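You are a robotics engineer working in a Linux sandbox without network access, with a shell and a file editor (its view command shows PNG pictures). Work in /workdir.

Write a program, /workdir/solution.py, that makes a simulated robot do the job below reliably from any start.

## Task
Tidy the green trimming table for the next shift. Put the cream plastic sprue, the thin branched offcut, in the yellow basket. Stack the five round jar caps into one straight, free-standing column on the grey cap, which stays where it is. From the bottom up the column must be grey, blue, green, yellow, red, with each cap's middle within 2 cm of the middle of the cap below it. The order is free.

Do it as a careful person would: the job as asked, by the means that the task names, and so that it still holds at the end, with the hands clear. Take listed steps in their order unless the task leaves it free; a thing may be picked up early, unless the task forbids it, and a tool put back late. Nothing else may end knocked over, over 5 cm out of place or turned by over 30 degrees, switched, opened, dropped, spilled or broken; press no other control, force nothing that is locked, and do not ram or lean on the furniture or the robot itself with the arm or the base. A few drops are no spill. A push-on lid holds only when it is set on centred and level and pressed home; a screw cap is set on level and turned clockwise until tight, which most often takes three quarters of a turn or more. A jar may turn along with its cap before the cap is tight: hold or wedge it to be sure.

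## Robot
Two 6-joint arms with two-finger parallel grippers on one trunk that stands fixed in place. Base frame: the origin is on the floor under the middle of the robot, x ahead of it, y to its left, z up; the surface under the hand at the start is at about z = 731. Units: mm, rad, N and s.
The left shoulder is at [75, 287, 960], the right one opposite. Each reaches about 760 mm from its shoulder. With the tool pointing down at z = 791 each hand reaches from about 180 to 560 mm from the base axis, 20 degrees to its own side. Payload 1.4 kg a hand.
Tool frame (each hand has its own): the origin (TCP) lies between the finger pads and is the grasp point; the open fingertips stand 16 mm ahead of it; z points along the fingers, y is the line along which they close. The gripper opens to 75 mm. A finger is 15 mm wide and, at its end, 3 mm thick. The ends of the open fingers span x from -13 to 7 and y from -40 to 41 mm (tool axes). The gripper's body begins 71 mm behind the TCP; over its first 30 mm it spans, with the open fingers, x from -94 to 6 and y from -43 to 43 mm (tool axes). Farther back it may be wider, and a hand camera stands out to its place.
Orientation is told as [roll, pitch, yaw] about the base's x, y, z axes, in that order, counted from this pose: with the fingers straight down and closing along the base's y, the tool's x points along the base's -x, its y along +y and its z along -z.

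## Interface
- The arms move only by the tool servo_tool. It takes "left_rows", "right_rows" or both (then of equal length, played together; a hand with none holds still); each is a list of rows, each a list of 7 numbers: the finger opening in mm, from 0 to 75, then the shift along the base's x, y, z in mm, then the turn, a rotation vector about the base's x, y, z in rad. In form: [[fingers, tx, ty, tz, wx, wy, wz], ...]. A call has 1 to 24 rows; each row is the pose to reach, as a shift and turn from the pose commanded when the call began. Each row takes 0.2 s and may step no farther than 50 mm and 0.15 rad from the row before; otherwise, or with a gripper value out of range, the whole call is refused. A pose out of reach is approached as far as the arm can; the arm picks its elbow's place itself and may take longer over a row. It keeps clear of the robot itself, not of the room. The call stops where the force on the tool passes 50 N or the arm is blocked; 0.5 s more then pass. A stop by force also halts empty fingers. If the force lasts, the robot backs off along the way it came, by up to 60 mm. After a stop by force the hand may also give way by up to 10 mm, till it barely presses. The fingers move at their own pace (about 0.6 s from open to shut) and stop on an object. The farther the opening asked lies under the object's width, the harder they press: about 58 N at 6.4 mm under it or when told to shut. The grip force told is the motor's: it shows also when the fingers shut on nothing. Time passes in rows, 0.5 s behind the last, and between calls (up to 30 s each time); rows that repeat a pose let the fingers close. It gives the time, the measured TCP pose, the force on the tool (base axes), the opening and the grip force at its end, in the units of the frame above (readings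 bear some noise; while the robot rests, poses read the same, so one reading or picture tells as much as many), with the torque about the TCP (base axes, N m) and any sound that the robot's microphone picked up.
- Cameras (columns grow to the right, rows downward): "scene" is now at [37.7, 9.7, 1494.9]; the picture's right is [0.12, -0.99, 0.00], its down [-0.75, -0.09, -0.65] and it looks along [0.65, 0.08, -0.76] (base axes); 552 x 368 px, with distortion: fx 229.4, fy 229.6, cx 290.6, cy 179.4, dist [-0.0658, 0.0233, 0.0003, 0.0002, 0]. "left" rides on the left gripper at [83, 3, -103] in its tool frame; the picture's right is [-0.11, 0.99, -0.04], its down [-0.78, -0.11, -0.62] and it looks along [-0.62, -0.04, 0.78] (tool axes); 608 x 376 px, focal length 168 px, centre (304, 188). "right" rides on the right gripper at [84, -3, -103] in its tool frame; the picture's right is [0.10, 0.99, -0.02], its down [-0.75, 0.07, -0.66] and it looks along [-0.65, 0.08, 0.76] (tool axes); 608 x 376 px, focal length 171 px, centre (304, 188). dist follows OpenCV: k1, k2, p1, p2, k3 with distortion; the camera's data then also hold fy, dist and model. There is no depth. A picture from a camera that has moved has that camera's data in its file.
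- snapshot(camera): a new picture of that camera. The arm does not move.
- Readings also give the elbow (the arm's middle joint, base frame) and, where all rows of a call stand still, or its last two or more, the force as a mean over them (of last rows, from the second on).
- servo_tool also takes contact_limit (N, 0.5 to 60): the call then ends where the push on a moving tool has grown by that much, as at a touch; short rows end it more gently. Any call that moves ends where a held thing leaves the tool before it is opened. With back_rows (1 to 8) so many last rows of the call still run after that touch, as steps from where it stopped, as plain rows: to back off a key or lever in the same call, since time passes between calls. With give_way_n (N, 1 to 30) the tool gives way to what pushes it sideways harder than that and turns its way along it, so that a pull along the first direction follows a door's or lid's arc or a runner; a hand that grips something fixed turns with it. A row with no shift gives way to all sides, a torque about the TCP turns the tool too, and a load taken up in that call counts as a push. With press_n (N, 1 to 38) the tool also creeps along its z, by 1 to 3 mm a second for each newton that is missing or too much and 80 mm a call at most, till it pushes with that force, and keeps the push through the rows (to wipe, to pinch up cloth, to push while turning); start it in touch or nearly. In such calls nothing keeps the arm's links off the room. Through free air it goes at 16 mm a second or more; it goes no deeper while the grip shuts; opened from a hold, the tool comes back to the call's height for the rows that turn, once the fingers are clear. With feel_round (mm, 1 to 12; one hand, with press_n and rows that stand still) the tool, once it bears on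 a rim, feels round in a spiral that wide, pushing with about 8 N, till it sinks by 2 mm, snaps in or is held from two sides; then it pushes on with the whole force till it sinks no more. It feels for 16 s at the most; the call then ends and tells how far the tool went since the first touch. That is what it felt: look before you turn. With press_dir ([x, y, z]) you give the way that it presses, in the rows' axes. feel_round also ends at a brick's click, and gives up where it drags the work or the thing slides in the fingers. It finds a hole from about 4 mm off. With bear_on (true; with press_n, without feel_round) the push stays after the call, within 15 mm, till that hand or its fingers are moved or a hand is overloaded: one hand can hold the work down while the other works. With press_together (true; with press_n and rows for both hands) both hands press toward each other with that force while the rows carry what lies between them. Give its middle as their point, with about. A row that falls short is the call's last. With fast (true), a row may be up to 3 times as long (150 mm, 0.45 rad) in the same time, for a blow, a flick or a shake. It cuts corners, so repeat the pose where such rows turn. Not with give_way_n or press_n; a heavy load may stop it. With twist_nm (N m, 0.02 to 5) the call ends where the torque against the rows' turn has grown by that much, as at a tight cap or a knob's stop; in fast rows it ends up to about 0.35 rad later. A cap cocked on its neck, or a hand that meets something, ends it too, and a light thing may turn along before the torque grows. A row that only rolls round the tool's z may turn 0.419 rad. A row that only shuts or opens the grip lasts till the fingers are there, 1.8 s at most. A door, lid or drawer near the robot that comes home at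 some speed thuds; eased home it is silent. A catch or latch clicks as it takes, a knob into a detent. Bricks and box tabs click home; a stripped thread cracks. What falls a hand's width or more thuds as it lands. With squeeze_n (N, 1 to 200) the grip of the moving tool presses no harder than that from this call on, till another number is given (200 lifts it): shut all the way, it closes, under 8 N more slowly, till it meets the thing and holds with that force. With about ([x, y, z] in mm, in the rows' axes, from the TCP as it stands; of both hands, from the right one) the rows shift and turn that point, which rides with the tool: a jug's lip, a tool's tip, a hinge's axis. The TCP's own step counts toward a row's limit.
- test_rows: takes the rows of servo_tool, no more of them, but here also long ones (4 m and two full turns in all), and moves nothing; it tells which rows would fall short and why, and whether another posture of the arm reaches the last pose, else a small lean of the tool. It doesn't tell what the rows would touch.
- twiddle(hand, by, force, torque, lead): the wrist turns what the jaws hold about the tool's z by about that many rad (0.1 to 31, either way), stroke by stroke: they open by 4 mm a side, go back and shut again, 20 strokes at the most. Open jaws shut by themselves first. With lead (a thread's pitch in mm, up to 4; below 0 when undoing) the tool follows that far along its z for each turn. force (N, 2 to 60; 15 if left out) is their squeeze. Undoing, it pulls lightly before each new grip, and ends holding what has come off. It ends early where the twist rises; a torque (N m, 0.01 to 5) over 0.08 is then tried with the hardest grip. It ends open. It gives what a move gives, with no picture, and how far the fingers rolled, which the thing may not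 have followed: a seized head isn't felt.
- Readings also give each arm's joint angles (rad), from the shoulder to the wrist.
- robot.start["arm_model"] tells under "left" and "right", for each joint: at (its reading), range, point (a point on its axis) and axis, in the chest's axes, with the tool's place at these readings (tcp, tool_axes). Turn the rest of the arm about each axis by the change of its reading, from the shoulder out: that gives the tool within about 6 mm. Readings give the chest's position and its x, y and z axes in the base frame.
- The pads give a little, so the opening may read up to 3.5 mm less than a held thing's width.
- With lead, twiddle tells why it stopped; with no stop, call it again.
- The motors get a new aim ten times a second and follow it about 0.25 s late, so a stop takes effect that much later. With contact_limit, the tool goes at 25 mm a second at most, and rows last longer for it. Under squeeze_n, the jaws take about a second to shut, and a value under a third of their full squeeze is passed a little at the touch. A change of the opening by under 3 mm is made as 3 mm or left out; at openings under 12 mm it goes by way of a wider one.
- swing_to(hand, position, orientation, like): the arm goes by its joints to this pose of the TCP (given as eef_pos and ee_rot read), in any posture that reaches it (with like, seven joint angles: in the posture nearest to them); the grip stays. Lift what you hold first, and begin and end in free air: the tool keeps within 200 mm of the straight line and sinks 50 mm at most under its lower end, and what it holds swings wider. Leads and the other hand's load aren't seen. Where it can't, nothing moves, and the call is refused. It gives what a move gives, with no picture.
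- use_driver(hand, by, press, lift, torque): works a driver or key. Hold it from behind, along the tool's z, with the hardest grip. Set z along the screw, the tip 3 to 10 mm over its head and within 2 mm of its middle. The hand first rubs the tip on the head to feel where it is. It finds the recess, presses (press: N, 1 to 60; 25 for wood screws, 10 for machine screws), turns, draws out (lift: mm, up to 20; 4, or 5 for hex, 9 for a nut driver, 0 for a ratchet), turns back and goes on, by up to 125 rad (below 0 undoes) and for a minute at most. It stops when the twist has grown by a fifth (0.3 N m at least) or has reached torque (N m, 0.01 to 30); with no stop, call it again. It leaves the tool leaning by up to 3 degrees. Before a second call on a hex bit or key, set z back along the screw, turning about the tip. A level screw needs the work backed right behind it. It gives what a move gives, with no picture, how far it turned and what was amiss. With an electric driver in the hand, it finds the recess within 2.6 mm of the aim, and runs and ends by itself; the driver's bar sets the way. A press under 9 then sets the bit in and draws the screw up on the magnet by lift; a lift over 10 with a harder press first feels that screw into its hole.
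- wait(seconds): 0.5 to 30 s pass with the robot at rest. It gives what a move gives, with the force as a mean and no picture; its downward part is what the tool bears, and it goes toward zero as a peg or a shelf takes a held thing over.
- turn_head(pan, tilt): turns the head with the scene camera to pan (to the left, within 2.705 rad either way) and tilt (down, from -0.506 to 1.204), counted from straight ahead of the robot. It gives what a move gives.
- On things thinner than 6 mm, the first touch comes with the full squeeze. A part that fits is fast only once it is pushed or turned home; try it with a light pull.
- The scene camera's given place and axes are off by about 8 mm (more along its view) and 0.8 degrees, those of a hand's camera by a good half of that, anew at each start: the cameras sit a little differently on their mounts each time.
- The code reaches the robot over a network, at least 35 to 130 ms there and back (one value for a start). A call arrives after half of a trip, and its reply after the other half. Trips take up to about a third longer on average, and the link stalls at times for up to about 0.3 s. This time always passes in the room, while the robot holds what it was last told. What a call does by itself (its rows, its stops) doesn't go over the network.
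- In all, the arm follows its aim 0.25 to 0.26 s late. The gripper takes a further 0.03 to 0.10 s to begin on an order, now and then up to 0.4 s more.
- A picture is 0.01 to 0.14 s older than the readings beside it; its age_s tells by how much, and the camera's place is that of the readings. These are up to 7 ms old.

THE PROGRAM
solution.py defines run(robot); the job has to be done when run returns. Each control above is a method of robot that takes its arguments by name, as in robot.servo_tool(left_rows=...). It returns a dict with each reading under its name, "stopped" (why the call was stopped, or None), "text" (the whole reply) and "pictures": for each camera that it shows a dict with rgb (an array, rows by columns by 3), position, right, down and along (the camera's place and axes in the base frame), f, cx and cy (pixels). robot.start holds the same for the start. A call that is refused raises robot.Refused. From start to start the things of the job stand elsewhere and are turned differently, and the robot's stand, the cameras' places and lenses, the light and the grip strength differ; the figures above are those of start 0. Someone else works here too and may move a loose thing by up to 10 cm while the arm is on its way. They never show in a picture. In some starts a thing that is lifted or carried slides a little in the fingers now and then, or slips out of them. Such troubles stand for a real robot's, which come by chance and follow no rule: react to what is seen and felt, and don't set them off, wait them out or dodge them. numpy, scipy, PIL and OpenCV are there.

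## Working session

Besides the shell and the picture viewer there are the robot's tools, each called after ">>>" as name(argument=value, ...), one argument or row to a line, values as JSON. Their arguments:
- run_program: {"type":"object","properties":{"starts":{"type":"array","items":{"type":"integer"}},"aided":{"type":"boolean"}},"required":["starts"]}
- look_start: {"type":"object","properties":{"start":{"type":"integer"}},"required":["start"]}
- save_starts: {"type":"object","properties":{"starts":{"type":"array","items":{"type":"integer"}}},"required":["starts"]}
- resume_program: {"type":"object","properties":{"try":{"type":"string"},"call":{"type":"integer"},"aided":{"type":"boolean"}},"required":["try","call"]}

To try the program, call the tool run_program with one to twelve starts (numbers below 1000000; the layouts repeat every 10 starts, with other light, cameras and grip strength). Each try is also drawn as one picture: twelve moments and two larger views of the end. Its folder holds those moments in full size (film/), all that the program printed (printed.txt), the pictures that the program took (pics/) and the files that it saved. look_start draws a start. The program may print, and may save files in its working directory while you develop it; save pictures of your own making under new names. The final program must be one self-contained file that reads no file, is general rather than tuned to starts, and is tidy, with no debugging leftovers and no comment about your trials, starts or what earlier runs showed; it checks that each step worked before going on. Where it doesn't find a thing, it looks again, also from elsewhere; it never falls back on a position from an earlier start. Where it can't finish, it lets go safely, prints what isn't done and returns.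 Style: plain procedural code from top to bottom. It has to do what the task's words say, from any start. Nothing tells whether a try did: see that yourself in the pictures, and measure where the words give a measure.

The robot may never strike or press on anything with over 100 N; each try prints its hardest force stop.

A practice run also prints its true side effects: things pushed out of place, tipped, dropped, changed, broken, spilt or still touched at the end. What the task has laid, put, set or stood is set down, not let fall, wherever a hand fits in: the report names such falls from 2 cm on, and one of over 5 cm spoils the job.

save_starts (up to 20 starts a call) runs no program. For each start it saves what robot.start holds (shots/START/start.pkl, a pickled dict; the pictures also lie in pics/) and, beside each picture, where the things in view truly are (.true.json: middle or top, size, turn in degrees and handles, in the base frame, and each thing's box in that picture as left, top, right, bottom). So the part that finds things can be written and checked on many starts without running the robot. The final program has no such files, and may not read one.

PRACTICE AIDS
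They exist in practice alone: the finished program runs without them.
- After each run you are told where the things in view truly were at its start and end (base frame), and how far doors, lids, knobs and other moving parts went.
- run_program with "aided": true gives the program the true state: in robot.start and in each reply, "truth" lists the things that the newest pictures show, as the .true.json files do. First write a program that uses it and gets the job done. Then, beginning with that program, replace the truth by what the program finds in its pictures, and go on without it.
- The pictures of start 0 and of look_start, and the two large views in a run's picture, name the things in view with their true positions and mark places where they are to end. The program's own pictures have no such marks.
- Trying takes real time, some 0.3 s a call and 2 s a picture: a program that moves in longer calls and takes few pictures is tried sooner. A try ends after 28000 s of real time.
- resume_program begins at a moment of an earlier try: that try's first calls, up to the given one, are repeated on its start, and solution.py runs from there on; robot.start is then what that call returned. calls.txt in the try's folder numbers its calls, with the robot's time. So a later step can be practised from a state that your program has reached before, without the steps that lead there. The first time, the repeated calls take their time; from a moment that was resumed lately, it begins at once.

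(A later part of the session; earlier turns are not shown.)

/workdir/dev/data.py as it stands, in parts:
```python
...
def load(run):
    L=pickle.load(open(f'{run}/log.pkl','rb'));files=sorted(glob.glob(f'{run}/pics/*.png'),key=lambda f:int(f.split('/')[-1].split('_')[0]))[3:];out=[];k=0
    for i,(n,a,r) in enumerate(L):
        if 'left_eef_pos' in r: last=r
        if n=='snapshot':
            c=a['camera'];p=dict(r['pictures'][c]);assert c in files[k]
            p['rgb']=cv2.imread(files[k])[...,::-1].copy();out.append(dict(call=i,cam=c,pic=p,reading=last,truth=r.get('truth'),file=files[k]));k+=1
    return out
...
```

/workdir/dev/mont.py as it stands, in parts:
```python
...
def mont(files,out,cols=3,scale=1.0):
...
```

```bash
cd /workdir; cat dev/b_vision.py; cat dev/z_debug.py
```

```text
from a_motion import *

def unit(vectors):
    return vectors / np.maximum(np.linalg.norm(vectors, axis=-1, keepdims=True), 1e-9)

def make_view(picture):
    lab = cv2.cvtColor(picture["rgb"].astype(np.float32) / 255, cv2.COLOR_RGB2Lab)
    return SimpleNamespace(
        eye=np.array(picture["position"], float), pivot=None,
        axes=np.array([picture["right"], picture["down"], picture["along"]], float),
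        focal=np.array([picture["f"], picture.get("fy", picture["f"])]),
        centre=np.array([picture["cx"], picture["cy"]]) - 0.5,
        dist=picture.get("dist", np.zeros(5)), lab=lab, edges=edge_map(lab, 0.9), soft_edges=edge_map(lab, 1.5))

def project(view, points):
    local = (points - view.eye) @ view.axes.T
    x, y = np.moveaxis(local[..., :2] / np.maximum(local[..., 2:], 5.0), -1, 0)
    k1, k2, p1, p2, k3 = view.dist
    r2 = x * x + y * y
    radial = 1 + r2 * (k1 + r2 * (k2 + r2 * k3))
    bent = (x * radial + 2 * p1 * x * y + p2 * (r2 + 2 * x * x), y * radial + 2 * p2 * x * y + p1 * (r2 + 2 * y * y))
    return np.stack(bent, axis=-1) * view.focal + view.centre

def sample(image, pixels):
    return cv2.remap(image, pixels.astype(np.float32), None, cv2.INTER_LINEAR)

def edge_map(image, blur):
    down, right = np.gradient(ndimage.gaussian_filter(image, (blur, blur, 0)) * blur, axis=(0, 1))
    return np.stack([(right * right).sum(-1), (right * down).sum(-1), (down * down).sum(-1)], axis=-1)

def edge_strength(edges, normals):
    x, y = normals[..., 0], normals[..., 1]
    across = edges[..., 0] * x * x + 2 * edges[..., 1] * x * y + edges[..., 2] * y * y
    along = edges[..., 0] + edges[..., 2] - across
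    return np.maximum(np.sqrt(abs(across)) - np.sqrt(abs(along)), 0)

def clarity(strength):
    return strength / (strength + 1.0)

def ring(radius, height, count=40):
    angles = np.arange(count) * 2 * np.pi / count
    return np.stack([radius * np.cos(angles), radius * np.sin(angles), np.full(count, height)], axis=-1)

def silhouette(pixels):
    hull = cv2.convexHull(pixels.astype(np.float32), returnPoints=False).ravel()
    return np.stack([hull, np.roll(hull, -1)], axis=-1)

def placed(thing, points):
    return thing.place + (points * thing.size) @ thing.axes.T

CH=0.045
def cap_outline(view, cap):
    corners = np.concatenate([ring(0.5, 0), ring(0.5, 0.88), ring(0.5-CH, 1)])
    return corners[silhouette(project(view, placed(cap, corners)))]

def outline_samples(view, thing):
    segments = thing.outline(view, thing)
    ends = project(view, placed(thing, segments))
    lengths = np.minimum(np.linalg.norm(ends[:, 1] - ends[:, 0], axis=-1), 400)
    marks = np.interp((np.arange(120) + 0.5) / 120 * lengths.sum(), np.r_[0, np.cumsum(lengths)], np.arange(len(ends) + 1))
    first, second = np.moveaxis(segments[marks.astype(int)], 1, 0)
    points = first + (marks % 1)[:, None] * (second - first)
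    pixels = project(view, placed(thing, points))
    along = unit(project(view, placed(thing, points + 0.01 * (second - first))) - pixels)
    seen = np.all((pixels > 3) & (pixels < np.array(view.lab.shape[1::-1]) - 4), axis=-1)
    return points[seen], pixels[seen], (along[:, ::-1] * [1, -1])[seen]

def changed(thing, **changes):
    return SimpleNamespace(**{**vars(thing), **changes})

def fit(view, guesses, search, shift=(30, 30, 3), lean=0.06, yaw=0.0, scale=0.0, shape=0.0, window=3.0):
    spread = np.array([*shift, lean, lean, yaw, scale, shape, shape])
    steps = np.arange(-search, search + 1)
    offsets = np.stack(np.meshgrid(steps, steps), axis=-1).reshape(-1, 2)
    best = -1
    for trial in guesses:
        points_, pixels, normals_ = outline_samples(view, trial)
        if len(pixels) < 30: continue
        scores = clarity(edge_strength(sample(view.soft_edges, pixels[:, None] + offsets), normals_[:, None])).mean(0)
        scores -= 0.05 * (offsets ** 2).sum(-1) / search ** 2
        if scores.max() > best:
            best, guess, points, normals, targets = scores.max(), trial, points_, normals_, pixels + offsets[scores.argmax()]
    if best < 0: return changed(guesses[0], quality=0.0, lean=np.zeros(3))

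    def varied(values):
        change = values * spread
        return changed(guess, place=guess.place + change[:3], lean=np.r_[change[3:5], 0], axes=turned(UP * change[5]) @ guess.axes,
                       size=guess.size * (1 + change[6] + [change[7], -change[7], change[8]]))

    def apparent(values):
        thing = varied(values)
        pivot, back = thing.place if view.pivot is None else view.pivot, turned(-thing.lean)
        return changed(thing, place=pivot + back @ (thing.place - pivot), axes=back @ thing.axes)

    def misfit(values):
        return np.sum((project(view, placed(apparent(values), points)) - targets) * normals, axis=-1)

    values, weights = np.zeros(9), np.full(len(points), 0.1)
    for width in np.geomspace(window, 1.2, 6):
        values = least_squares(lambda v: np.r_[weights * misfit(v), v], values, method="lm").x
        points, pixels, normals = outline_samples(view, apparent(values))
        if len(points) < 30: return changed(guess, quality=0.0, lean=np.zeros(3))
        steps = np.linspace(-2 * width, 2 * width, 61)
        profile = edge_strength(sample(view.edges, pixels[:, None] + steps[:, None] * normals[:, None]), normals[:, None])
        peaks = profile * (profile >= ndimage.maximum_filter1d(profile, 5, mode="constant", cval=np.inf))
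        pick = (np.sqrt(peaks) * np.exp(-0.5 * (steps / width) ** 2)).argmax(1)
        gaps, clear = steps[pick], clarity(peaks[np.arange(len(pick)), pick])
        targets = pixels + gaps[:, None] * normals
        weights = 0.6 * clear / np.sqrt(1 + (2 * gaps / width) ** 2)
    values = least_squares(lambda v: np.r_[weights * misfit(v), v], values, method="lm").x
    return changed(varied(values), quality=np.mean(clear * np.exp(-0.5 * misfit(values) ** 2)), apparent=apparent(values), coarse=best)

def thing(outline, place, size, axes=np.eye(3)):
    return SimpleNamespace(outline=outline, place=np.array(place, float), size=np.array(size, float), axes=axes)

def draw(view,rgb,things,scale=3,R=None):
    im=cv2.resize(rgb[...,::-1],None,fx=scale,fy=scale,interpolation=cv2.INTER_CUBIC)
    for t in things:
        _,px,_=outline_samples(view,getattr(t,'apparent',t))
        for u in px[::2]: cv2.circle(im,tuple(np.int32(((u+.5)*scale-.5)*16)),12,(255,0,255),-1,cv2.LINE_AA,4)
    if R:
        c=px.mean(0)*scale if len(px) else np.array([300,200.]);im=cv2.getRectSubPix(im,(2*R,2*R),(float(int(c[0]))+.5,float(int(c[1]))+.5))
    return im

def fingers_outline(view, fingers):
    line = np.array([[-29.3, 37.5, -20], [-15.8, 37.5, 0], [-4, 37.5, 14], [5, 38, 16],
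                     [5, 40.8, 16], [6, 43.1, 0], [6, 46.4, -15], [6, 53, -30]])
    segments = np.stack([line[:-1], line[1:]], axis=1)
    return np.concatenate([segments, segments * [1, -1, 1]])
def mount_error(v,p,R):
    t=fit(v,[thing(fingers_outline,p+k*unit(p-v.eye),[1,1,1],R) for k in(-9,-6,-3,0,3,6,9)],18,shift=(5,5,5),lean=.006,yaw=.006)
    return (t.place-p)@R

BP=[0.41,0.38,0.47,0.46,0.96]
def basket_outline(view, basket):
    square = np.array([[1, 1, 1], [-1, 1, 1], [-1, -1, 1], [1, -1, 1]])
    rim, neck, foot = square * [0.5, 0.5, 0.98], square * [BP[2], BP[3], BP[4]], square * [BP[0], BP[1], 0]
    eye = (view.eye - basket.place) @ basket.axes / basket.size
    facing = np.sum(np.cross(np.roll(foot, -1, 0) - foot, neck - foot) * (eye - foot), -1) > 0
    segments = [(rim[i - 1], rim[i]) for i in range(4)]
    segments += [(foot[i - 1], foot[i]) for i in range(4) if facing[i - 1]]
    segments += [(foot[i], 0.3*foot[i]+0.7*neck[i]) for i in range(4) if facing[i - 1] != facing[i]]
    return np.array(segments)

SP=[0.465,0.42,0.036]
def sprue_limbs():
    a,b=SP[:2]
    return np.array([[[0, 0, 0.2], [0, 0, 0.98]], [[-a+.04, 0, 0.065], [a-.04, 0, 0.065]],
        [[-a, -b, 0.065], [-a, b, 0.065]], [[a, -b, 0.065], [a, b, 0.065]]])
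def sprue_outline(view, sprue):
    SPRUE_LIMBS=sprue_limbs()
    limbs = placed(sprue, SPRUE_LIMBS)
    sight = limbs.mean(1) - view.eye
    radius = max(SP[2] * sprue.size[0], 1.3 * np.linalg.norm(sight[1]) / view.focal[0])
    aside = (radius * unit(np.cross(limbs[:, 1] - limbs[:, 0], sight)) @ sprue.axes / sprue.size)[:, None]
    return np.concatenate([SPRUE_LIMBS + aside, SPRUE_LIMBS - aside])

# ---- debug wrapper
import pickle as _pickle, traceback as _tb
class _Spy:
    def __init__(s,r): s._r=r; s.log=[('start',{},r.start)]; s.start=r.start; s.Refused=r.Refused
    def __getattr__(s,n):
        f=getattr(s._r,n)
        def g(**k):
            r=f(**k); s.log.append((n,k,r)); return r
        return g
_run=run
def run(robot):
    global SPY
    SPY=spy=_Spy(robot)
    try: _run(spy)
    except Exception: print(_tb.format_exc())
    out=[]
    for n,k,r in spy.log:
        r=dict(r); r['pictures']={c:{a:b for a,b in p.items() if a!='rgb'} for c,p in r.get('pictures',{}).items()}
        out.append((n,k,r))
    _pickle.dump(out,open('log.pkl','wb'))
    open('notes.txt','w').write('\n'.join(_NOTES))
_NOTES=[]
def note(*a):
    _NOTES.append(f'[{len(SPY.log)-1}] '+' '.join(str(np.round(x,1).tolist()) if isinstance(x,(np.ndarray,float,np.floating)) else str(x) for x in a))
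```

```bash
cd /workdir; cat dev/a_main.py; cat dev/data.py dev/mont.py; ls runs; ls runs/004_start0 | head -20; nproc; free -g
```

```text
def run(robot):
    job = SimpleNamespace(robot=robot, reading=robot.start, fingers=dict.fromkeys(HANDS, OPEN))
    job.aim = {hand: pose(job, hand) for hand in HANDS}
    for hand in HANDS: rest(job, hand)
    job.reading=robot.turn_head(pan=0.0,tilt=1.0)
    def truth():
        T=robot.snapshot(camera='scene')['truth']
        return dict(zip(('sprue','basket','blue','grey','green','yellow','red'),T))
    def snap(h): return robot.snapshot(camera=h)
    T=truth()
    zt=T['grey']['foot_top_z'][0]
    # sprue
    S=np.array(T['sprue']['centre']);S[2]=zt+31
    B=T['basket'];Rb=turned(UP*np.radians(B['yaw']))
    best=None
    for hand in HANDS:
        loc=Rb.T@(SHOULDER[hand]-B['centre']);half=np.array(B['size'])/2-55
        P=B['centre']+Rb@np.clip(loc,-abs(half),abs(half));P[2]=zt+40
        c=max(np.linalg.norm((P-SHOULDER[hand])[:2]),np.linalg.norm((S-SHOULDER[hand])[:2])+20)
        if best is None or c<best[0]: best=(c,hand,P)
    _,hand,P=best
    def tilt_for(hand,P,lo,hi,up):
        for t in range(lo,hi,3):
            A=tool_axes(bearing(hand,P),np.radians(t))
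            if in_reach(hand,P,A,8) and in_reach(hand,P+UP*up,A,0): return t
        return hi
    t2=tilt_for(hand,P,20,58,70);t1=tilt_for(hand,S,min(t2,35),48,70)
    print('sprue',hand,t1,t2)
    A=tool_axes(bearing(hand,S),np.radians(t1));A2=tool_axes(bearing(hand,P),np.radians(t2))
    move(job,hand,S+UP*110,A);snap(hand)
    move(job,hand,S+UP*50,A);settle(job,hand,S+UP*50);snap(hand)
    lower(job,hand,S);snap(hand)
    print('open',set_fingers(job,hand,0.,squeeze_n=15),job.reading[hand+'_finger_force']);snap(hand)
    move(job,hand,S+UP*85);snap(hand)
    move(job,hand,P+UP*80,A2);settle(job,hand,P+UP*80,4);snap(hand);snap('scene')
    print('open',job.reading[hand+'_opening'])
    print('touch',lower(job,hand,P-UP*10));snap(hand)
    set_fingers(job,hand,35.);snap(hand)
    move(job,hand,P+UP*90);snap(hand)
    job.fingers[hand]=OPEN
    rest(job,hand)
    for k,c in enumerate(COLUMN[1:]):
        T=truth()
        C=np.array(T[c]['centre']);G=np.array(T[COLUMN[k]]['centre'])+UP*17.3
        t,hand=min((max(tilt_for(h,C+UP*12,10,60,90),tilt_for(h,G+UP*12,10,60,50)),h) for h in HANDS)
        print(c,hand,t)
        A=tool_axes(bearing(hand,C),np.radians(t));A2=tool_axes(bearing(hand,G),np.radians(t))
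        p=C-A@[0,0,9.]*[1,1,0]+UP*12;g=G-A2@[0,0,9.]*[1,1,0]+UP*12
        move(job,hand,p+UP*100,A);snap(hand)
        move(job,hand,p+UP*35,A);settle(job,hand,p+UP*35);snap(hand)
        print('touch',lower(job,hand,p));snap(hand)
        print('open',set_fingers(job,hand,0.,squeeze_n=20),job.reading[hand+'_finger_force'],T[c]['size']);snap(hand)
        move(job,hand,np.r_[p[:2],g[2]+30]);snap(hand)
        move(job,hand,g+UP*30,A2);settle(job,hand,g+UP*30);snap(hand)
        print('open',job.reading[hand+'_opening'])
        print('touch',lower(job,hand,g-UP*8));snap(hand)
        set_fingers(job,hand,OPEN);snap(hand)
        move(job,hand,g+UP*50);snap(hand)
        rest(job,hand)
    truth()
import pickle,glob,cv2,numpy as np
from scipy.spatial.transform import Rotation as Rot
DOWN=np.diag([-1.,1,-1])
NAMES=('sprue','basket','blue','grey','green','yellow','red')
def rpose(r,h): return np.array(r[h+'_eef_pos']),Rot.from_euler('xyz',r[h+'_ee_rot']).as_matrix()@DOWN
def load(run):
    L=pickle.load(open(f'{run}/log.pkl','rb'));files=sorted(glob.glob(f'{run}/pics/*.png'),key=lambda f:int(f.split('/')[-1].split('_')[0]))[3:];out=[];k=0
    for i,(n,a,r) in enumerate(L):
        if 'left_eef_pos' in r: last=r
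        if n=='snapshot':
            c=a['camera'];p=dict(r['pictures'][c]);assert c in files[k]
            p['rgb']=cv2.imread(files[k])[...,::-1].copy();out.append(dict(call=i,cam=c,pic=p,reading=last,truth=r.get('truth'),file=files[k]));k+=1
    return out
def shot(s): return pickle.load(open(f'/workdir/shots/{s}/start.pkl','rb'))
import cv2,numpy as np,sys
def mont(files,out,cols=3,scale=1.0):
    ims=[cv2.imread(f) if isinstance(f,str) else f for f in files]
    h=max(i.shape[0] for i in ims);w=max(i.shape[1] for i in ims)
    rows=(len(ims)+cols-1)//cols
    M=np.zeros((rows*h,cols*w,3),np.uint8)
    for k,i in enumerate(ims):
        M[k//cols*h:k//cols*h+i.shape[0],k%cols*w:k%cols*w+i.shape[1]]=i
    if scale!=1: M=cv2.resize(M,None,fx=scale,fy=scale,interpolation=cv2.INTER_CUBIC)
    cv2.imwrite(out,M)
if __name__=='__main__':
    mont(sys.argv[3:],sys.argv[1],int(sys.argv[2]))
002_start0
003_start0
004_start0
004_start2
004_start3
004_start7
006_start1
006_start4
006_start5
006_start6
006_start8
006_start9
calls.txt
film
film.png
log.pkl
notes.txt
pics
printed.txt
solution.py
2
               total        used        free      shared  buff/cache   available
Mem:               3           0           3           0           0           3
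Swap:              0           0           0
```

```bash
cd /workdir/dev; cat capt.py; echo ------; cat bask.py; echo -----; cat tips2.py; echo ----; python -c "
from data import *
S=load('/workdir/runs/006_start1')
for s in S: print(s['call'],s['cam'],s['file'])
import pprint; pprint.pprint(S[0]['truth'])
print({k:v for k,v in S[0]['pic'].items() if k!='rgb'})
print({k:v for k,v in S[1]['pic'].items() if k!='rgb'})
print({k:v for k,v in S[1]['reading'].items() if k not in('truth','pictures')})
"; cat ../runs/006_start1/printed.txt | head -60
```

```text
from b_vision import *
from data import *
from mont import mont
import sys
np.set_printoptions(suppress=True,linewidth=200,precision=1)
ims=[]
for s in (0,2,3,7):
    D=load(f'../runs/004_start{s}');M={}
    for k in range(4):
        g=D[11+10*k:22+10*k];T=dict(zip(NAMES,g[0]['truth']));T2=dict(zip(NAMES,g[10]['truth']));h=g[1]['cam'];c=COLUMN[k+1]
        H=(dict(zip(NAMES,D[-1]['truth']))['red']['foot_top_z'][1]-T['grey']['foot_top_z'][0])/5
        size=[*T[c]['size'][:2],H]
        def view(i):
            v=make_view(g[i]['pic']);p,R=rpose(g[i]['reading'],h)
            if i==1: M[h]=mount_error(v,p,R)
            v.eye-=R@M[h];v.pivot=p;return v,p,R
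        line=f'{s} {c[:3]} {h[0]}'
        for i,t in((1,T[c]),(2,T[c]),(3,T[c]),(6,T[COLUMN[k]]),(9,T2[c])):
            v,p,R=view(i);P=np.r_[t['centre'][:2],t['foot_top_z'][0]]
            f=fit(v,[thing(cap_outline,P+d*unit(P-v.eye),size) for d in(-14,-7,0,7,14)],25,shift=(30,30,10))
            line+=f' | {f.place-P} {np.degrees(f.lean@R)[:2]} {f.quality:.2f}'
            ims.append(draw(v,g[i]['pic']['rgb'],[f],2,90))
        print(' '.join(line.split()),M[h])
mont(ims,'c.png',10)
------
from b_vision import *
from data import *
from mont import mont
np.set_printoptions(suppress=True,linewidth=200,precision=1)
ims=[]
for s in (0,2,3,7):
    D=load(f'../runs/004_start{s}');T=dict(zip(NAMES,D[0]['truth']));h=D[1]['cam']
    v=make_view(D[2]['pic']);M=mount_error(v,*rpose(D[2]['reading'],h))
    for i in (0,2,6):
        v=make_view(D[i]['pic']);p,R=rpose(D[i]['reading'],h)
        if i: v.eye-=R@M;v.pivot=p
        F=[]
        for n,o in (('basket',basket_outline),('sprue',sprue_outline))[:1 if i==6 else 2]:
            t=T[n];P=np.r_[t['centre'][:2],t['foot_top_z'][0]]
            g=thing(o,P,t['size'],turned(UP*np.radians(t['yaw'])))
            f=fit(v,[changed(g,place=P+d*unit(P-v.eye)) for d in(-14,-7,0,7,14)],25,shift=(20,20,8),yaw=.1,lean=.06 if i else .01,window=(6 if i else 2) if n=='basket' else 2)
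            print(s,i,n,f.place-P,np.degrees(f.lean@R)[:2],round(f.quality,2),round(f.coarse,2));F.append(f)
        im=draw(v,D[i]['pic']['rgb'],F[::-1],4 if i==0 else 2,300 if i==0 else None)
        ims.append(im[100:500] if i==0 else im[:400,260:900])
mont(ims,'c.png',3)
-----
from b_vision import *
from data import *
from mont import mont
def make(P):
    # inner-back edge, tip, outer-front edge
    f=np.array([[P[0],37.5,-20],[P[1],37.5,0],[P[2],37.5,14],[P[3],38,16],[P[3],P[4],16],[6,P[5],0],[6,P[6],-15],[6,P[7],-30]])
    seg=np.stack([f[:-1],f[1:]],1);return np.concatenate([seg,seg*[1,-1,1]])
P=np.array([-31,-17,-6,5,40,43.5,47,54.])
V=[]
for s in range(40):
    d=shot(s)
    for h in HANDS: V.append((make_view(d['pictures'][h]),d['pictures'][h]['rgb'],*rpose(d,h)))
for it in range(4):
    S=make(P);out=[];ims=[];obs=[]
    for v,rgb,p,R in V:
        t=fit(v,[thing(lambda v,t:S,p+k*unit(p-v.eye),[1,1,1],R) for k in(-6,-3,0,3,6)],16,shift=(5,5,5),lean=.006,yaw=.006)
        out.append(np.r_[(t.place-p)@R,t.quality]);ims.append(draw(v,rgb,[t],3,220)[130:310]);obs.append((v,t.apparent))
    out=np.array(out);g=out[:,3]>.55
    print(P.round(1),g.sum(),out[g].mean(0).round(2),out[g].std(0).round(2),np.sort(out[:,3])[:8].round(2))
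    m=out[g,:3].mean(0)
    from scipy.optimize import minimize
    def cost(Q):
        S2=make(Q);c=0
        for (v,t),ok in list(zip(obs,g))[::2]:
            if ok:
                _,px,n=outline_samples(v,changed(t,outline=lambda v,t:S2,place=t.place-t.axes@m))
                c-=np.sqrt(edge_strength(sample(v.soft_edges if it<2 else v.edges,px[:,None]),n[:,None])).mean()
        return c+.002*((Q-P)**2).sum()
    P=minimize(cost,P,method='Powell',options=dict(maxfev=400)).x
mont(ims[:16],'c.png',4)
----
4 scene /workdir/runs/006_start1/pics/005_scene.png
7 left /workdir/runs/006_start1/pics/009_left.png
11 left /workdir/runs/006_start1/pics/013_left.png
15 left /workdir/runs/006_start1/pics/018_left.png
20 right /workdir/runs/006_start1/pics/025_right.png
24 right /workdir/runs/006_start1/pics/029_right.png
28 right /workdir/runs/006_start1/pics/034_right.png
[{'centre': [523.0, -43.0, 745.0],
  'foot_top_z': [720.0, 771.0],
  'name': 'sprue',
  'size': [91.0, 53.0, 51.0],
  'tilt': 0,
  'yaw': 58.0},
 {'centre': [749.0, 110.0, 749.0],
  'foot_top_z': [720.0, 779.0],
  'name': 'runner basket',
  'size': [226.0, 169.0, 58.0],
  'tilt': 0,
  'yaw': 110.0},
 {'centre': [533.0, 204.0, 729.0],
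  'foot_top_z': [720.0, 737.0],
  'name': 'jar closure',
  'size': [46.0, 46.0, 17.0],
  'tilt': 0,
  'yaw': 27.0},
 {'centre': [539.0, 65.0, 729.0],
  'foot_top_z': [720.0, 737.0],
  'name': 'jar closure',
  'size': [46.0, 46.0, 17.0],
  'tilt': 0,
  'yaw': -7.0},
 {'centre': [419.0, -35.0, 729.0],
  'foot_top_z': [720.0, 737.0],
  'name': 'jar closure',
  'size': [46.0, 46.0, 17.0],
  'tilt': 0,
  'yaw': 4.0},
 {'centre': [358.0, -92.0, 729.0],
  'foot_top_z': [720.0, 737.0],
  'name': 'jar closure',
  'size': [46.0, 46.0, 17.0],
  'tilt': 0,
  'yaw': -110.0},
 {'centre': [343.0, -207.0, 729.0],
  'foot_top_z': [720.0, 737.0],
  'name': 'jar closure',
  'size': [46.0, 46.0, 17.0],
  'tilt': 0,
  'yaw': -59.0},
 {'centre': [495.0, -555.0, 1018.0],
  'foot_top_z': [855.0, 1182.0],
  'name': 'first piece clipboard',
  'size': [214.0, 12.0, 328.0],
  'tilt': 0,
  'yaw': -133.0},
 {'axis': [0.73, -0.68, 0.0],
  'centre': [379.0, -618.0, 779.0],
  'handles': [[375.0, -614.0, 779.0]],
  'moves': 'turns',
  'name': 'table two lamp switch',
  'now': 0.0,
  'pivot': [388.0, -626.0, 779.0],
  'shut_open': [0.0, 90.0]},
 {'centre': [666.0, -370.0, 1018.0],
  'foot_top_z': [855.0, 1182.0],
  'name': 'work sheet clipboard',
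  'size': [214.0, 12.0, 328.0],
  'tilt': 0,
  'yaw': -133.0}]
{'position': array([  29.4,    0. , 1484. ]), 'right': array([ 6.e-04, -1.e+00,  0.e+00]), 'down': array([-8.411e-01, -5.000e-04, -5.409e-01]), 'along': array([ 5.409e-01,  3.000e-04, -8.411e-01]), 'f': 280.1, 'cx': 283.5, 'cy': 191.9, 'fy': 280.9, 'dist': array([-0.0085, -0.0006, -0.0009, -0.0005,  0.    ]), 'model': 'radial', 'age_s': 0.027}
{'position': array([445.8, 121.6, 895.7]), 'right': array([0.5352, 0.8425, 0.0604]), 'down': array([ 0.4512, -0.3456,  0.8228]), 'along': array([ 0.7141, -0.4132, -0.5651]), 'f': 166.0, 'cx': 304.0, 'cy': 188.0, 'age_s': 0.025}
{'stopped': None, 'text': "time: 12.2\nleft_eef_pos: [540.1, 66.8, 817.7]\nleft_ee_rot: [-0.002, -0.278, -0.443]\nleft_ft_force: [6.0, -2.4, 1.4]\nleft_moment: [0.03, 0.03, 0.06]\nleft_opening: 75.1\nleft_finger_force: 0.1\nleft_joint angles: [0.452, 1.126, 0.0, 0.735, 1.004, 1.573, 0.007]\nleft_elbow: [292.0, 186.9, 1074.1]\nright_eef_pos: [230.7, -380.9, 1001.4]\nright_ee_rot: [-0.002, -0.002, -0.44]\nright_ft_force: [0.9, -0.1, 1.1]\nright_moment: [0.0, 0.05, -0.01]\nright_opening: 75.1\nright_finger_force: 0.1\nright_joint angles: [-0.442, -0.148, 0.0, 1.878, 1.41, 1.573, -0.002]\nright_elbow: [43.1, -292.0, 1220.9]\nleft joints allow a turn about the tool's z of: [2.094, -2.094]\nchest position: [-0.2, -0.0, 959.8]\nchest axes: [[1.0, 0.0, 0.0], [0.0, 1.0, 0.0], [0.0, 0.0, 1.0]]\nhead pan, tilt: [0.0, 1.0]", 'time': 12.2, 'left_eef_pos': [540.1, 66.8, 817.7], 'left_ee_rot': [-0.002, -0.278, -0.443], 'left_ft_force': [6.0, -2.4, 1.4], 'left_moment': [0.03, 0.03, 0.06], 'left_opening': 75.1, 'left_finger_force': 0.1, 'left_joint angles': [0.452, 1.126, 0.0, 0.735, 1.004, 1.573, 0.007], 'left_elbow': [292.0, 186.9, 1074.1], 'right_eef_pos': [230.7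, -380.9, 1001.4], 'right_ee_rot': [-0.002, -0.002, -0.44], 'right_ft_force': [0.9, -0.1, 1.1], 'right_moment': [0.0, 0.05, -0.01], 'right_opening': 75.1, 'right_finger_force': 0.1, 'right_joint angles': [-0.442, -0.148, 0.0, 1.878, 1.41, 1.573, -0.002], 'right_elbow': [43.1, -292.0, 1220.9], "left joints allow a turn about the tool's z of": [2.094, -2.094], 'chest position': [-0.2, -0.0, 959.8], 'chest axes': [[1.0, 0.0, 0.0], [0.0, 1.0, 0.0], [0.0, 0.0, 1.0]], 'head pan, tilt': [0.0, 1.0]}
```

```bash
cd /workdir/dev; python -c "
from data import *
from mont import mont
import glob
F=[]
for r in sorted(glob.glob('/workdir/runs/00[46]_start*'),key=lambda r:r[-1]):
    F.append(load(r)[0]['file'])
mont(F,'m1.png',3)
"
```

```text
(no output)
```

View /workdir/dev/m1.png

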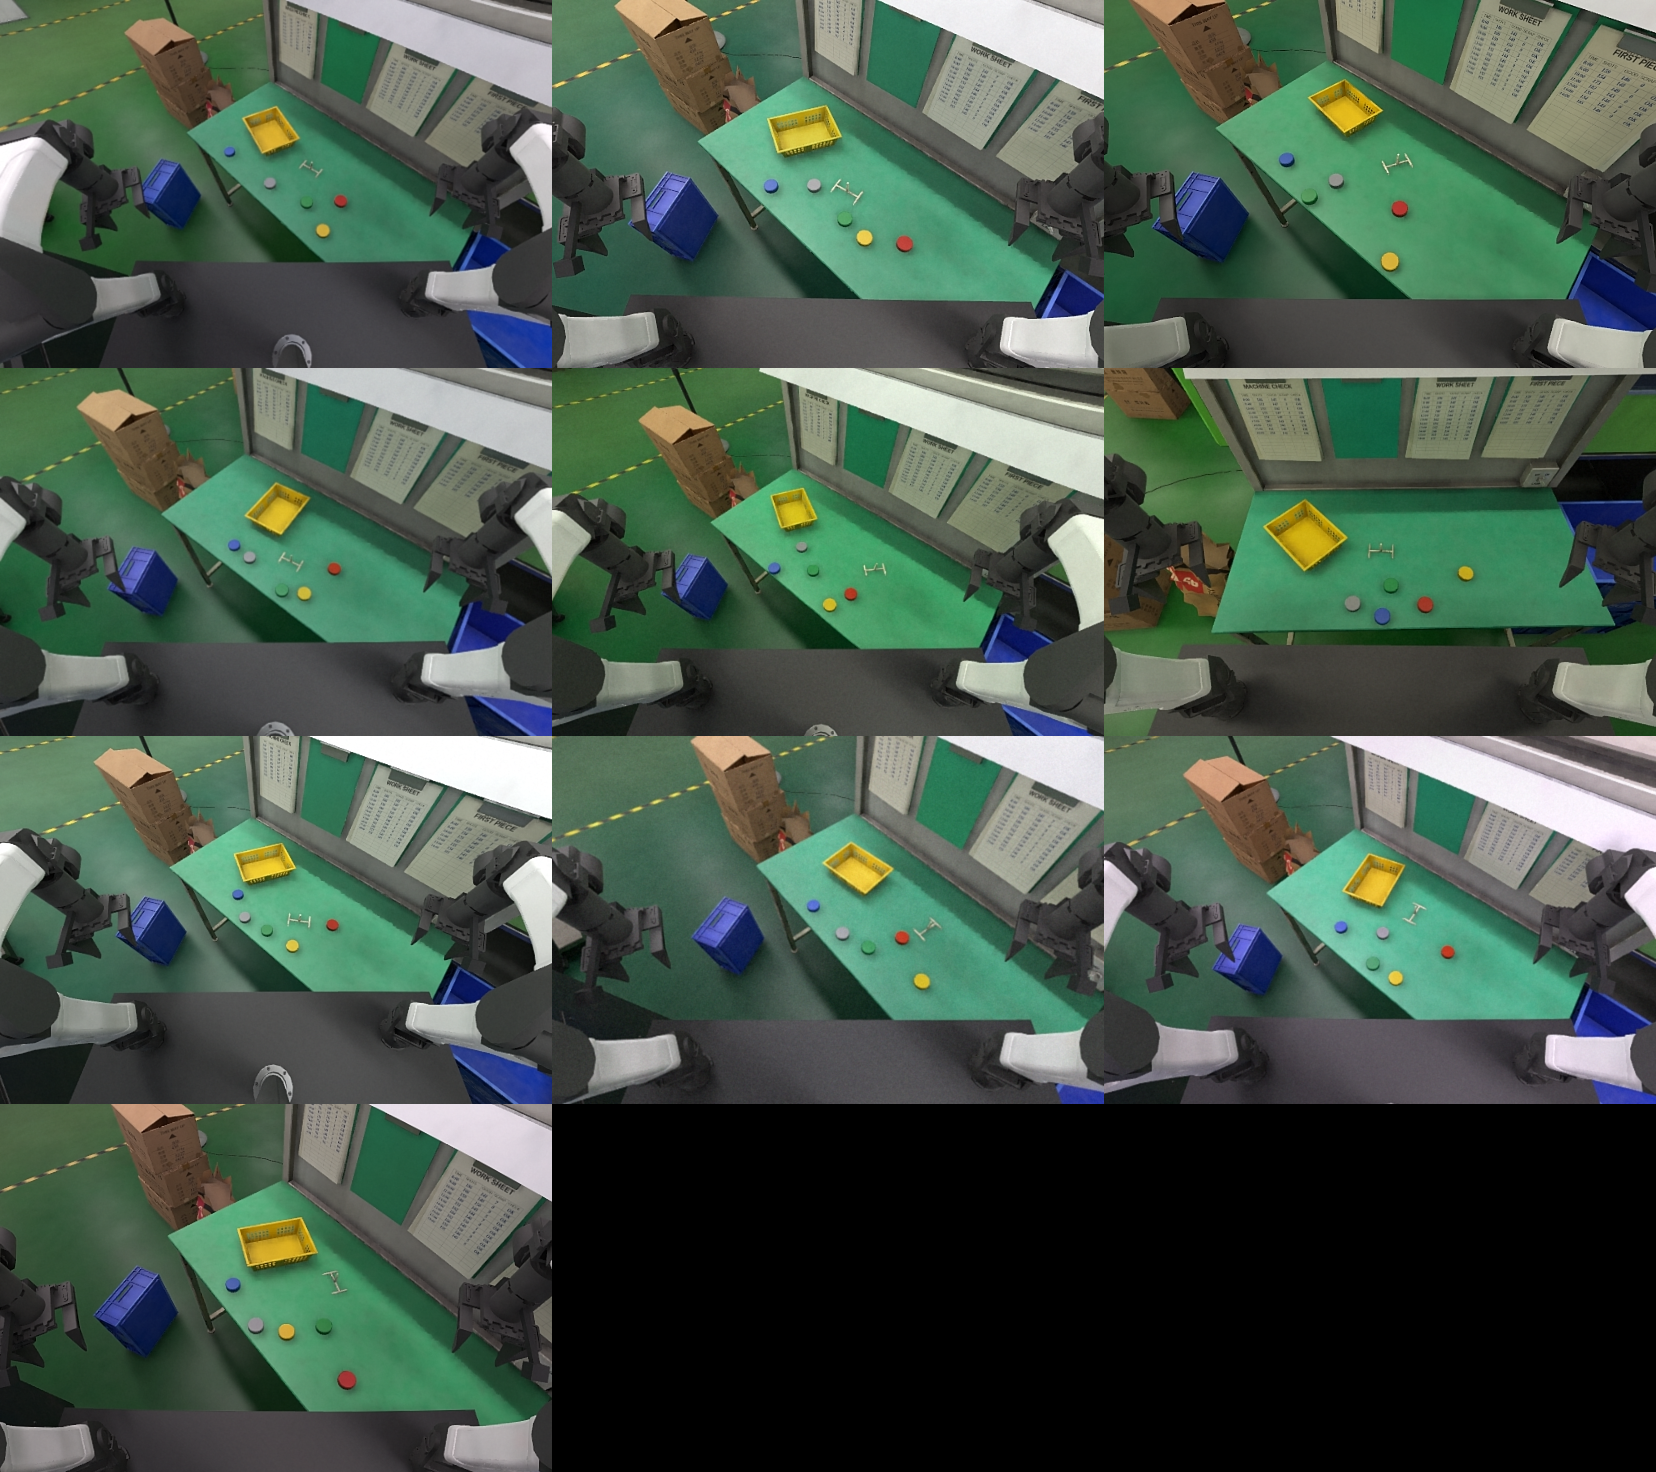

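```bash
cd /workdir/dev; python -c "
from data import *
from mont import mont
D=load('/workdir/runs/004_start2')
mont([D[i]['file'] for i in (1,2,4,6,8,10,22,23,25,27,28,30)],'m1.png',3)
"; cat ../runs/004_start2/notes.txt | head -120
```

```text
[4] sprue left 41 58
[7]    settle [-0.6, -2.6, 5.0]
[8]    settle [-1.0, -0.8, 0.3]
[10]    lower [-0.6, -0.1, -37.9] [-1.7, -2.7, 1.1] [3.5, -3.0, 0.7]
[11]    lower [0.8, 0.6, -26.0] [-0.6, -2.0, -2.0] [2.2, -1.7, 0.2]
[12]    lower [-2.1, 2.2, -24.0] [-3.1, -0.1, -12.0] [0.1, -0.5, 2.8]
[13]    lower [0.2, 0.5, -8.7] [-2.0, -0.4, -6.7] [1.6, -0.6, 1.0]
[14]    lower [0.1, 0.3, -8.0] [-2.0, -0.3, -8.5] [-1.7, 0.5, 1.3]
[15]    lower [-0.7, 0.6, -7.7] [-2.7, 0.1, -10.7] [0.6, 0.1, 1.5]
[16]    lower [-0.6, 0.7, -4.0] [-2.6, 0.2, -9.5] [-1.4, 0.3, 1.2]
[17]    lower [0.3, -0.1, 0.0] [-2.1, -0.1, -8.0] [-2.7, 2.0, 1.9]
[19] open 7.2 14.3
[23]    settle [-0.1, 1.2, -14.1]
[24]    settle [5.2, -0.3, 24.6]
[25]    settle [-1.9, 1.4, -8.4]
[26]    settle [3.1, -1.6, 24.0]
[27]    settle [0.1, -0.6, -3.3]
[29] open 7.0
[30]    lower [-1.8, -0.3, -81.6] [3.3, -0.1, -0.6] [0.9, -0.9, 0.5]
[31]    lower [1.1, -0.6, -49.6] [5.1, -0.6, 16.4] [5.7, -1.1, -1.6]
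[32]    lower [-1.5, 0.6, -48.0] [3.2, 0.3, 3.0] [-8.0, 2.7, 1.1]
[33]    lower [-1.1, 0.5, -35.7] [2.7, 0.5, 0.3] [-5.7, 1.4, 0.4]
[34]    lower [-0.5, -0.1, -25.3] [2.7, 0.2, -4.3] [1.3, 0.1, 1.3]
[35]    lower [-0.7, 0.1, -17.1] [2.2, 0.4, -7.4] [-1.6, 0.5, 1.9]
[36]    lower [-0.5, 0.4, -12.1] [1.9, 0.7, -5.5] [0.2, 0.1, 2.0]
[37]    lower [-0.7, 0.2, -10.3] [1.4, 0.8, -6.2] [-1.1, 0.0, 1.4]
[38]    lower [-1.8, 0.7, -10.4] [-0.1, 1.4, -8.8] [-0.2, -0.4, 2.1]
[39]    lower [-2.2, 0.7, -10.6] [-0.5, 1.4, -11.5] [-1.6, 0.4, 2.5]
[40]    lower [-2.6, 0.8, -9.9] [-0.9, 1.5, -13.3] [-5.8, 1.5, 3.4]
[41]    lower [-4.5, 1.0, -8.1] [-4.3, 2.2, -14.0] [3.7, -1.6, 1.5]
[42]    lower [-5.3, 1.1, -8.2] [-7.8, 2.9, -16.6] [7.4, -2.7, 1.7]
[43]    lower [-5.5, 1.2, -8.0] [-8.0, 3.0, -18.9] [4.0, -1.1, 1.8]
[44]    lower [-5.6, 1.0, -7.9] [-8.1, 2.8, -21.3] [3.4, -2.1, 2.5]
[44] touch True
[51] blue left 16
[54]    settle [0.9, -1.3, -4.0]
[55]    settle [1.9, -0.6, 2.0]
[56]    settle [0.1, 0.5, 2.0]
[57]    settle [-0.6, 0.3, 1.2]
[59]    lower [-2.1, 0.6, -25.0] [-0.0, -0.2, -5.0] [4.7, 1.1, 1.8]
[60]    lower [-0.2, 0.3, -11.6] [0.6, -0.2, -2.6] [1.1, 0.5, 1.8]
[61]    lower [0.5, 0.1, -8.6] [1.2, -0.2, -2.1] [0.7, 0.9, 1.2]
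[62]    lower [0.0, -0.1, -7.9] [1.0, -0.3, -3.9] [0.3, -0.2, 1.2]
[63]    lower [0.1, -0.2, -4.9] [1.1, -0.4, -3.4] [0.1, -0.4, 0.6]
[64]    lower [-0.5, 0.3, -3.1] [0.6, -0.0, -4.1] [0.0, 0.5, 1.3]
[65]    lower [-0.6, 0.1, 0.0] [0.2, -0.0, -3.5] [0.7, 0.4, 2.4]
[65] touch False
[67] open 43.7 16.9 [45.0, 45.0, 18.0]
[71]    settle [5.6, -2.0, 10.0]
[72]    settle [0.3, 0.1, -0.7]
[73] open 43.7
[74]    lower [-4.9, 2.0, -35.9] [-0.2, 0.3, -4.9] [0.0, -0.1, 2.0]
[75]    lower [-1.6, 0.8, -18.9] [0.1, 0.3, -2.9] [0.5, -0.5, 2.4]
[76]    lower [-0.2, 0.2, -13.4] [0.6, 0.2, -2.3] [0.0, -0.8, 1.0]
[77]    lower [0.4, -0.1, -10.8] [1.1, -0.0, -2.2] [-0.1, -0.9, 1.0]
[78]    lower [-0.1, -0.1, -8.5] [0.8, -0.1, -2.4] [0.1, 0.1, 1.0]
[79]    lower [0.0, -0.0, -5.1] [0.9, -0.1, -1.5] [-4.8, 1.7, 2.8]
[80]    lower [-1.1, 0.3, -5.5] [-0.2, 0.1, -4.4] [2.8, -1.2, 2.7]
[81]    lower [-2.3, 0.6, -5.5] [-1.4, 0.4, -6.9] [1.6, -1.2, 4.4]
[82]    lower [-2.4, 0.8, -5.4] [-1.5, 0.6, -9.3] [-0.1, -0.4, 4.2]
[82] touch True
[89] green left 10
[92]    settle [0.9, -1.7, -1.9]
[93]    settle [2.0, -0.5, 0.6]
[94]    settle [2.6, -0.7, 2.3]
[95]    settle [-1.0, 0.4, 1.0]
[97]    lower [-4.1, 1.4, -23.4] [-0.3, -0.5, -2.6] [1.0, 0.3, 2.3]
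[98]    lower [-1.2, 0.7, -12.4] [0.1, -0.4, -1.0] [0.1, 0.5, 2.2]
[99]    lower [0.5, 0.2, -9.8] [1.1, -0.4, -0.9] [-0.3, 0.8, 2.4]
[100]    lower [0.2, 0.1, -6.8] [1.1, -0.4, -0.4] [0.6, 0.6, 2.1]
[101]    lower [-0.2, 0.0, -4.5] [0.8, -0.4, -0.6] [-0.9, -0.1, 1.9]
[102]    lower [-0.5, 0.2, -2.8] [0.4, -0.2, -1.4] [0.0, 0.9, 1.4]
[103]    lower [-0.7, 0.1, -0.9] [-0.1, -0.1, -1.0] [1.1, 0.9, 2.0]
[103] touch False
[105] open 43.7 17.0 [45.0, 45.0, 18.0]
[109]    settle [2.6, -2.2, 1.9]
[110]    settle [-0.0, -0.6, 0.4]
[111] open 43.7
[112]    lower [-0.6, 0.4, -27.5] [1.4, -1.7, -3.0] [-0.1, 0.9, 2.3]
[113]    lower [-1.0, 0.9, -14.1] [0.6, -1.0, -3.1] [0.7, 0.4, 2.0]
[114]    lower [0.2, 0.5, -10.9] [1.2, -0.8, -2.4] [-0.6, 1.0, 1.8]
[115]    lower [-0.1, 0.3, -8.7] [1.0, -0.7, -2.7] [0.5, 0.5, 1.8]
[116]    lower [-0.6, 0.4, -8.4] [0.4, -0.4, -4.9] [-0.7, -0.2, 2.2]
[117]    lower [-0.7, 0.6, -8.1] [0.3, -0.2, -7.1] [3.0, -2.2, 4.1]
[118]    lower [-1.0, 0.7, -8.1] [-0.0, -0.1, -9.6] [4.2, -1.8, 5.5]
[118] touch True
[125] yellow left 10
[128]    settle [1.4, 0.3, -3.1]
[129]    settle [1.4, -0.2, -0.1]
[131]    lower [-0.2, 1.5, -20.2] [1.7, 1.7, -2.7] [0.3, -0.3, 2.0]
[132]    lower [0.6, 0.6, -13.0] [2.4, 1.7, -1.7] [-0.6, -0.4, 2.6]
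[133]    lower [-0.1, 0.7, -10.2] [2.1, 2.2, -1.4] [-0.7, -0.3, 2.0]
[134]    lower [0.3, -0.1, -8.1] [2.4, 1.9, -1.8] [0.6, -0.1, 2.1]
[135]    lower [-0.1, 0.5, -5.5] [2.2, 2.4, -1.7] [-0.6, 0.3, 2.6]
[136]    lower [-0.1, 0.0, -3.0] [2.1, 2.2, -1.7] [-0.1, -0.6, 1.2]
[137]    lower [0.2, 0.0, -1.0] [2.3, 2.3, -1.2] [0.3, 1.1, 1.5]
[138]    lower [-0.0, 0.5, -0.2] [2.2, 2.8, -1.9] [-0.4, 0.0, 2.5]
[138] touch False
[140] open 44.2 17.7 [45.0, 45.0, 18.0]
[144]    settle [3.7, 0.9, 1.8]
[145]    settle [0.4, 0.7, 0.3]
[146] open 44.2
[147]    lower [-0.6, 0.5, -26.1] [2.5, 1.7, -1.7] [-3.4, -0.9, 0.7]
[148]    lower [-0.5, 0.0, -13.6] [2.2, 1.5, -1.3] [0.8, -1.8, 1.2]
[149]    lower [0.1, -0.4, -9.9] [2.5, 1.1, -0.1] [0.6, -0.7, 0.5]
[150]    lower [-0.1, 0.3, -8.2] [2.3, 1.6, -0.9] [2.0, -1.8, 1.8]
[151]    lower [0.4, -0.2, -6.4] [2.8, 1.2, -1.6] [-0.2, 0.5, 1.8]
[152]    lower [-0.7, 0.3, -6.2] [1.9, 1.6, -3.9] [1.5, -0.9, 1.7]
[153]    lower [-0.9, 0.3, -5.7] [1.7, 1.6, -5.9] [3.6, -2.1, 3.9]
[154]    lower [-1.2, 0.7, -5.1] [1.4, 2.0, -7.8] [6.5, -3.1, 5.0]
[155]    lower [-1.5, 0.6, -5.1] [0.3, 2.4, -10.3] [5.8, -1.7, 6.0]
[156]    lower [-1.6, 0.7, -5.2] [0.2, 2.5, -12.9] [4.8, -2.0, 6.2]
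[157]    lower [-2.3, 1.0, -4.5] [-0.5, 2.8, -14.7] [3.1, -1.5, 7.3]
[158]    lower [-2.8, 1.1, -4.7] [-2.4, 3.5, -17.4] [8.6, -4.0, 6.7]
[159]    lower [-3.7, 1.5, -4.2] [-3.3, 3.9, -19.4] [5.4, -2.3, 8.3]
[160]    lower [-4.7, 1.9, -4.2] [-4.3, 4.3, -21.9] [4.7, -1.9, 9.1]
[160] touch True
[167] red left 13
[170]    settle [-0.2, 1.2, -6.8]
[171]    settle [0.3, 0.1, 1.2]
```

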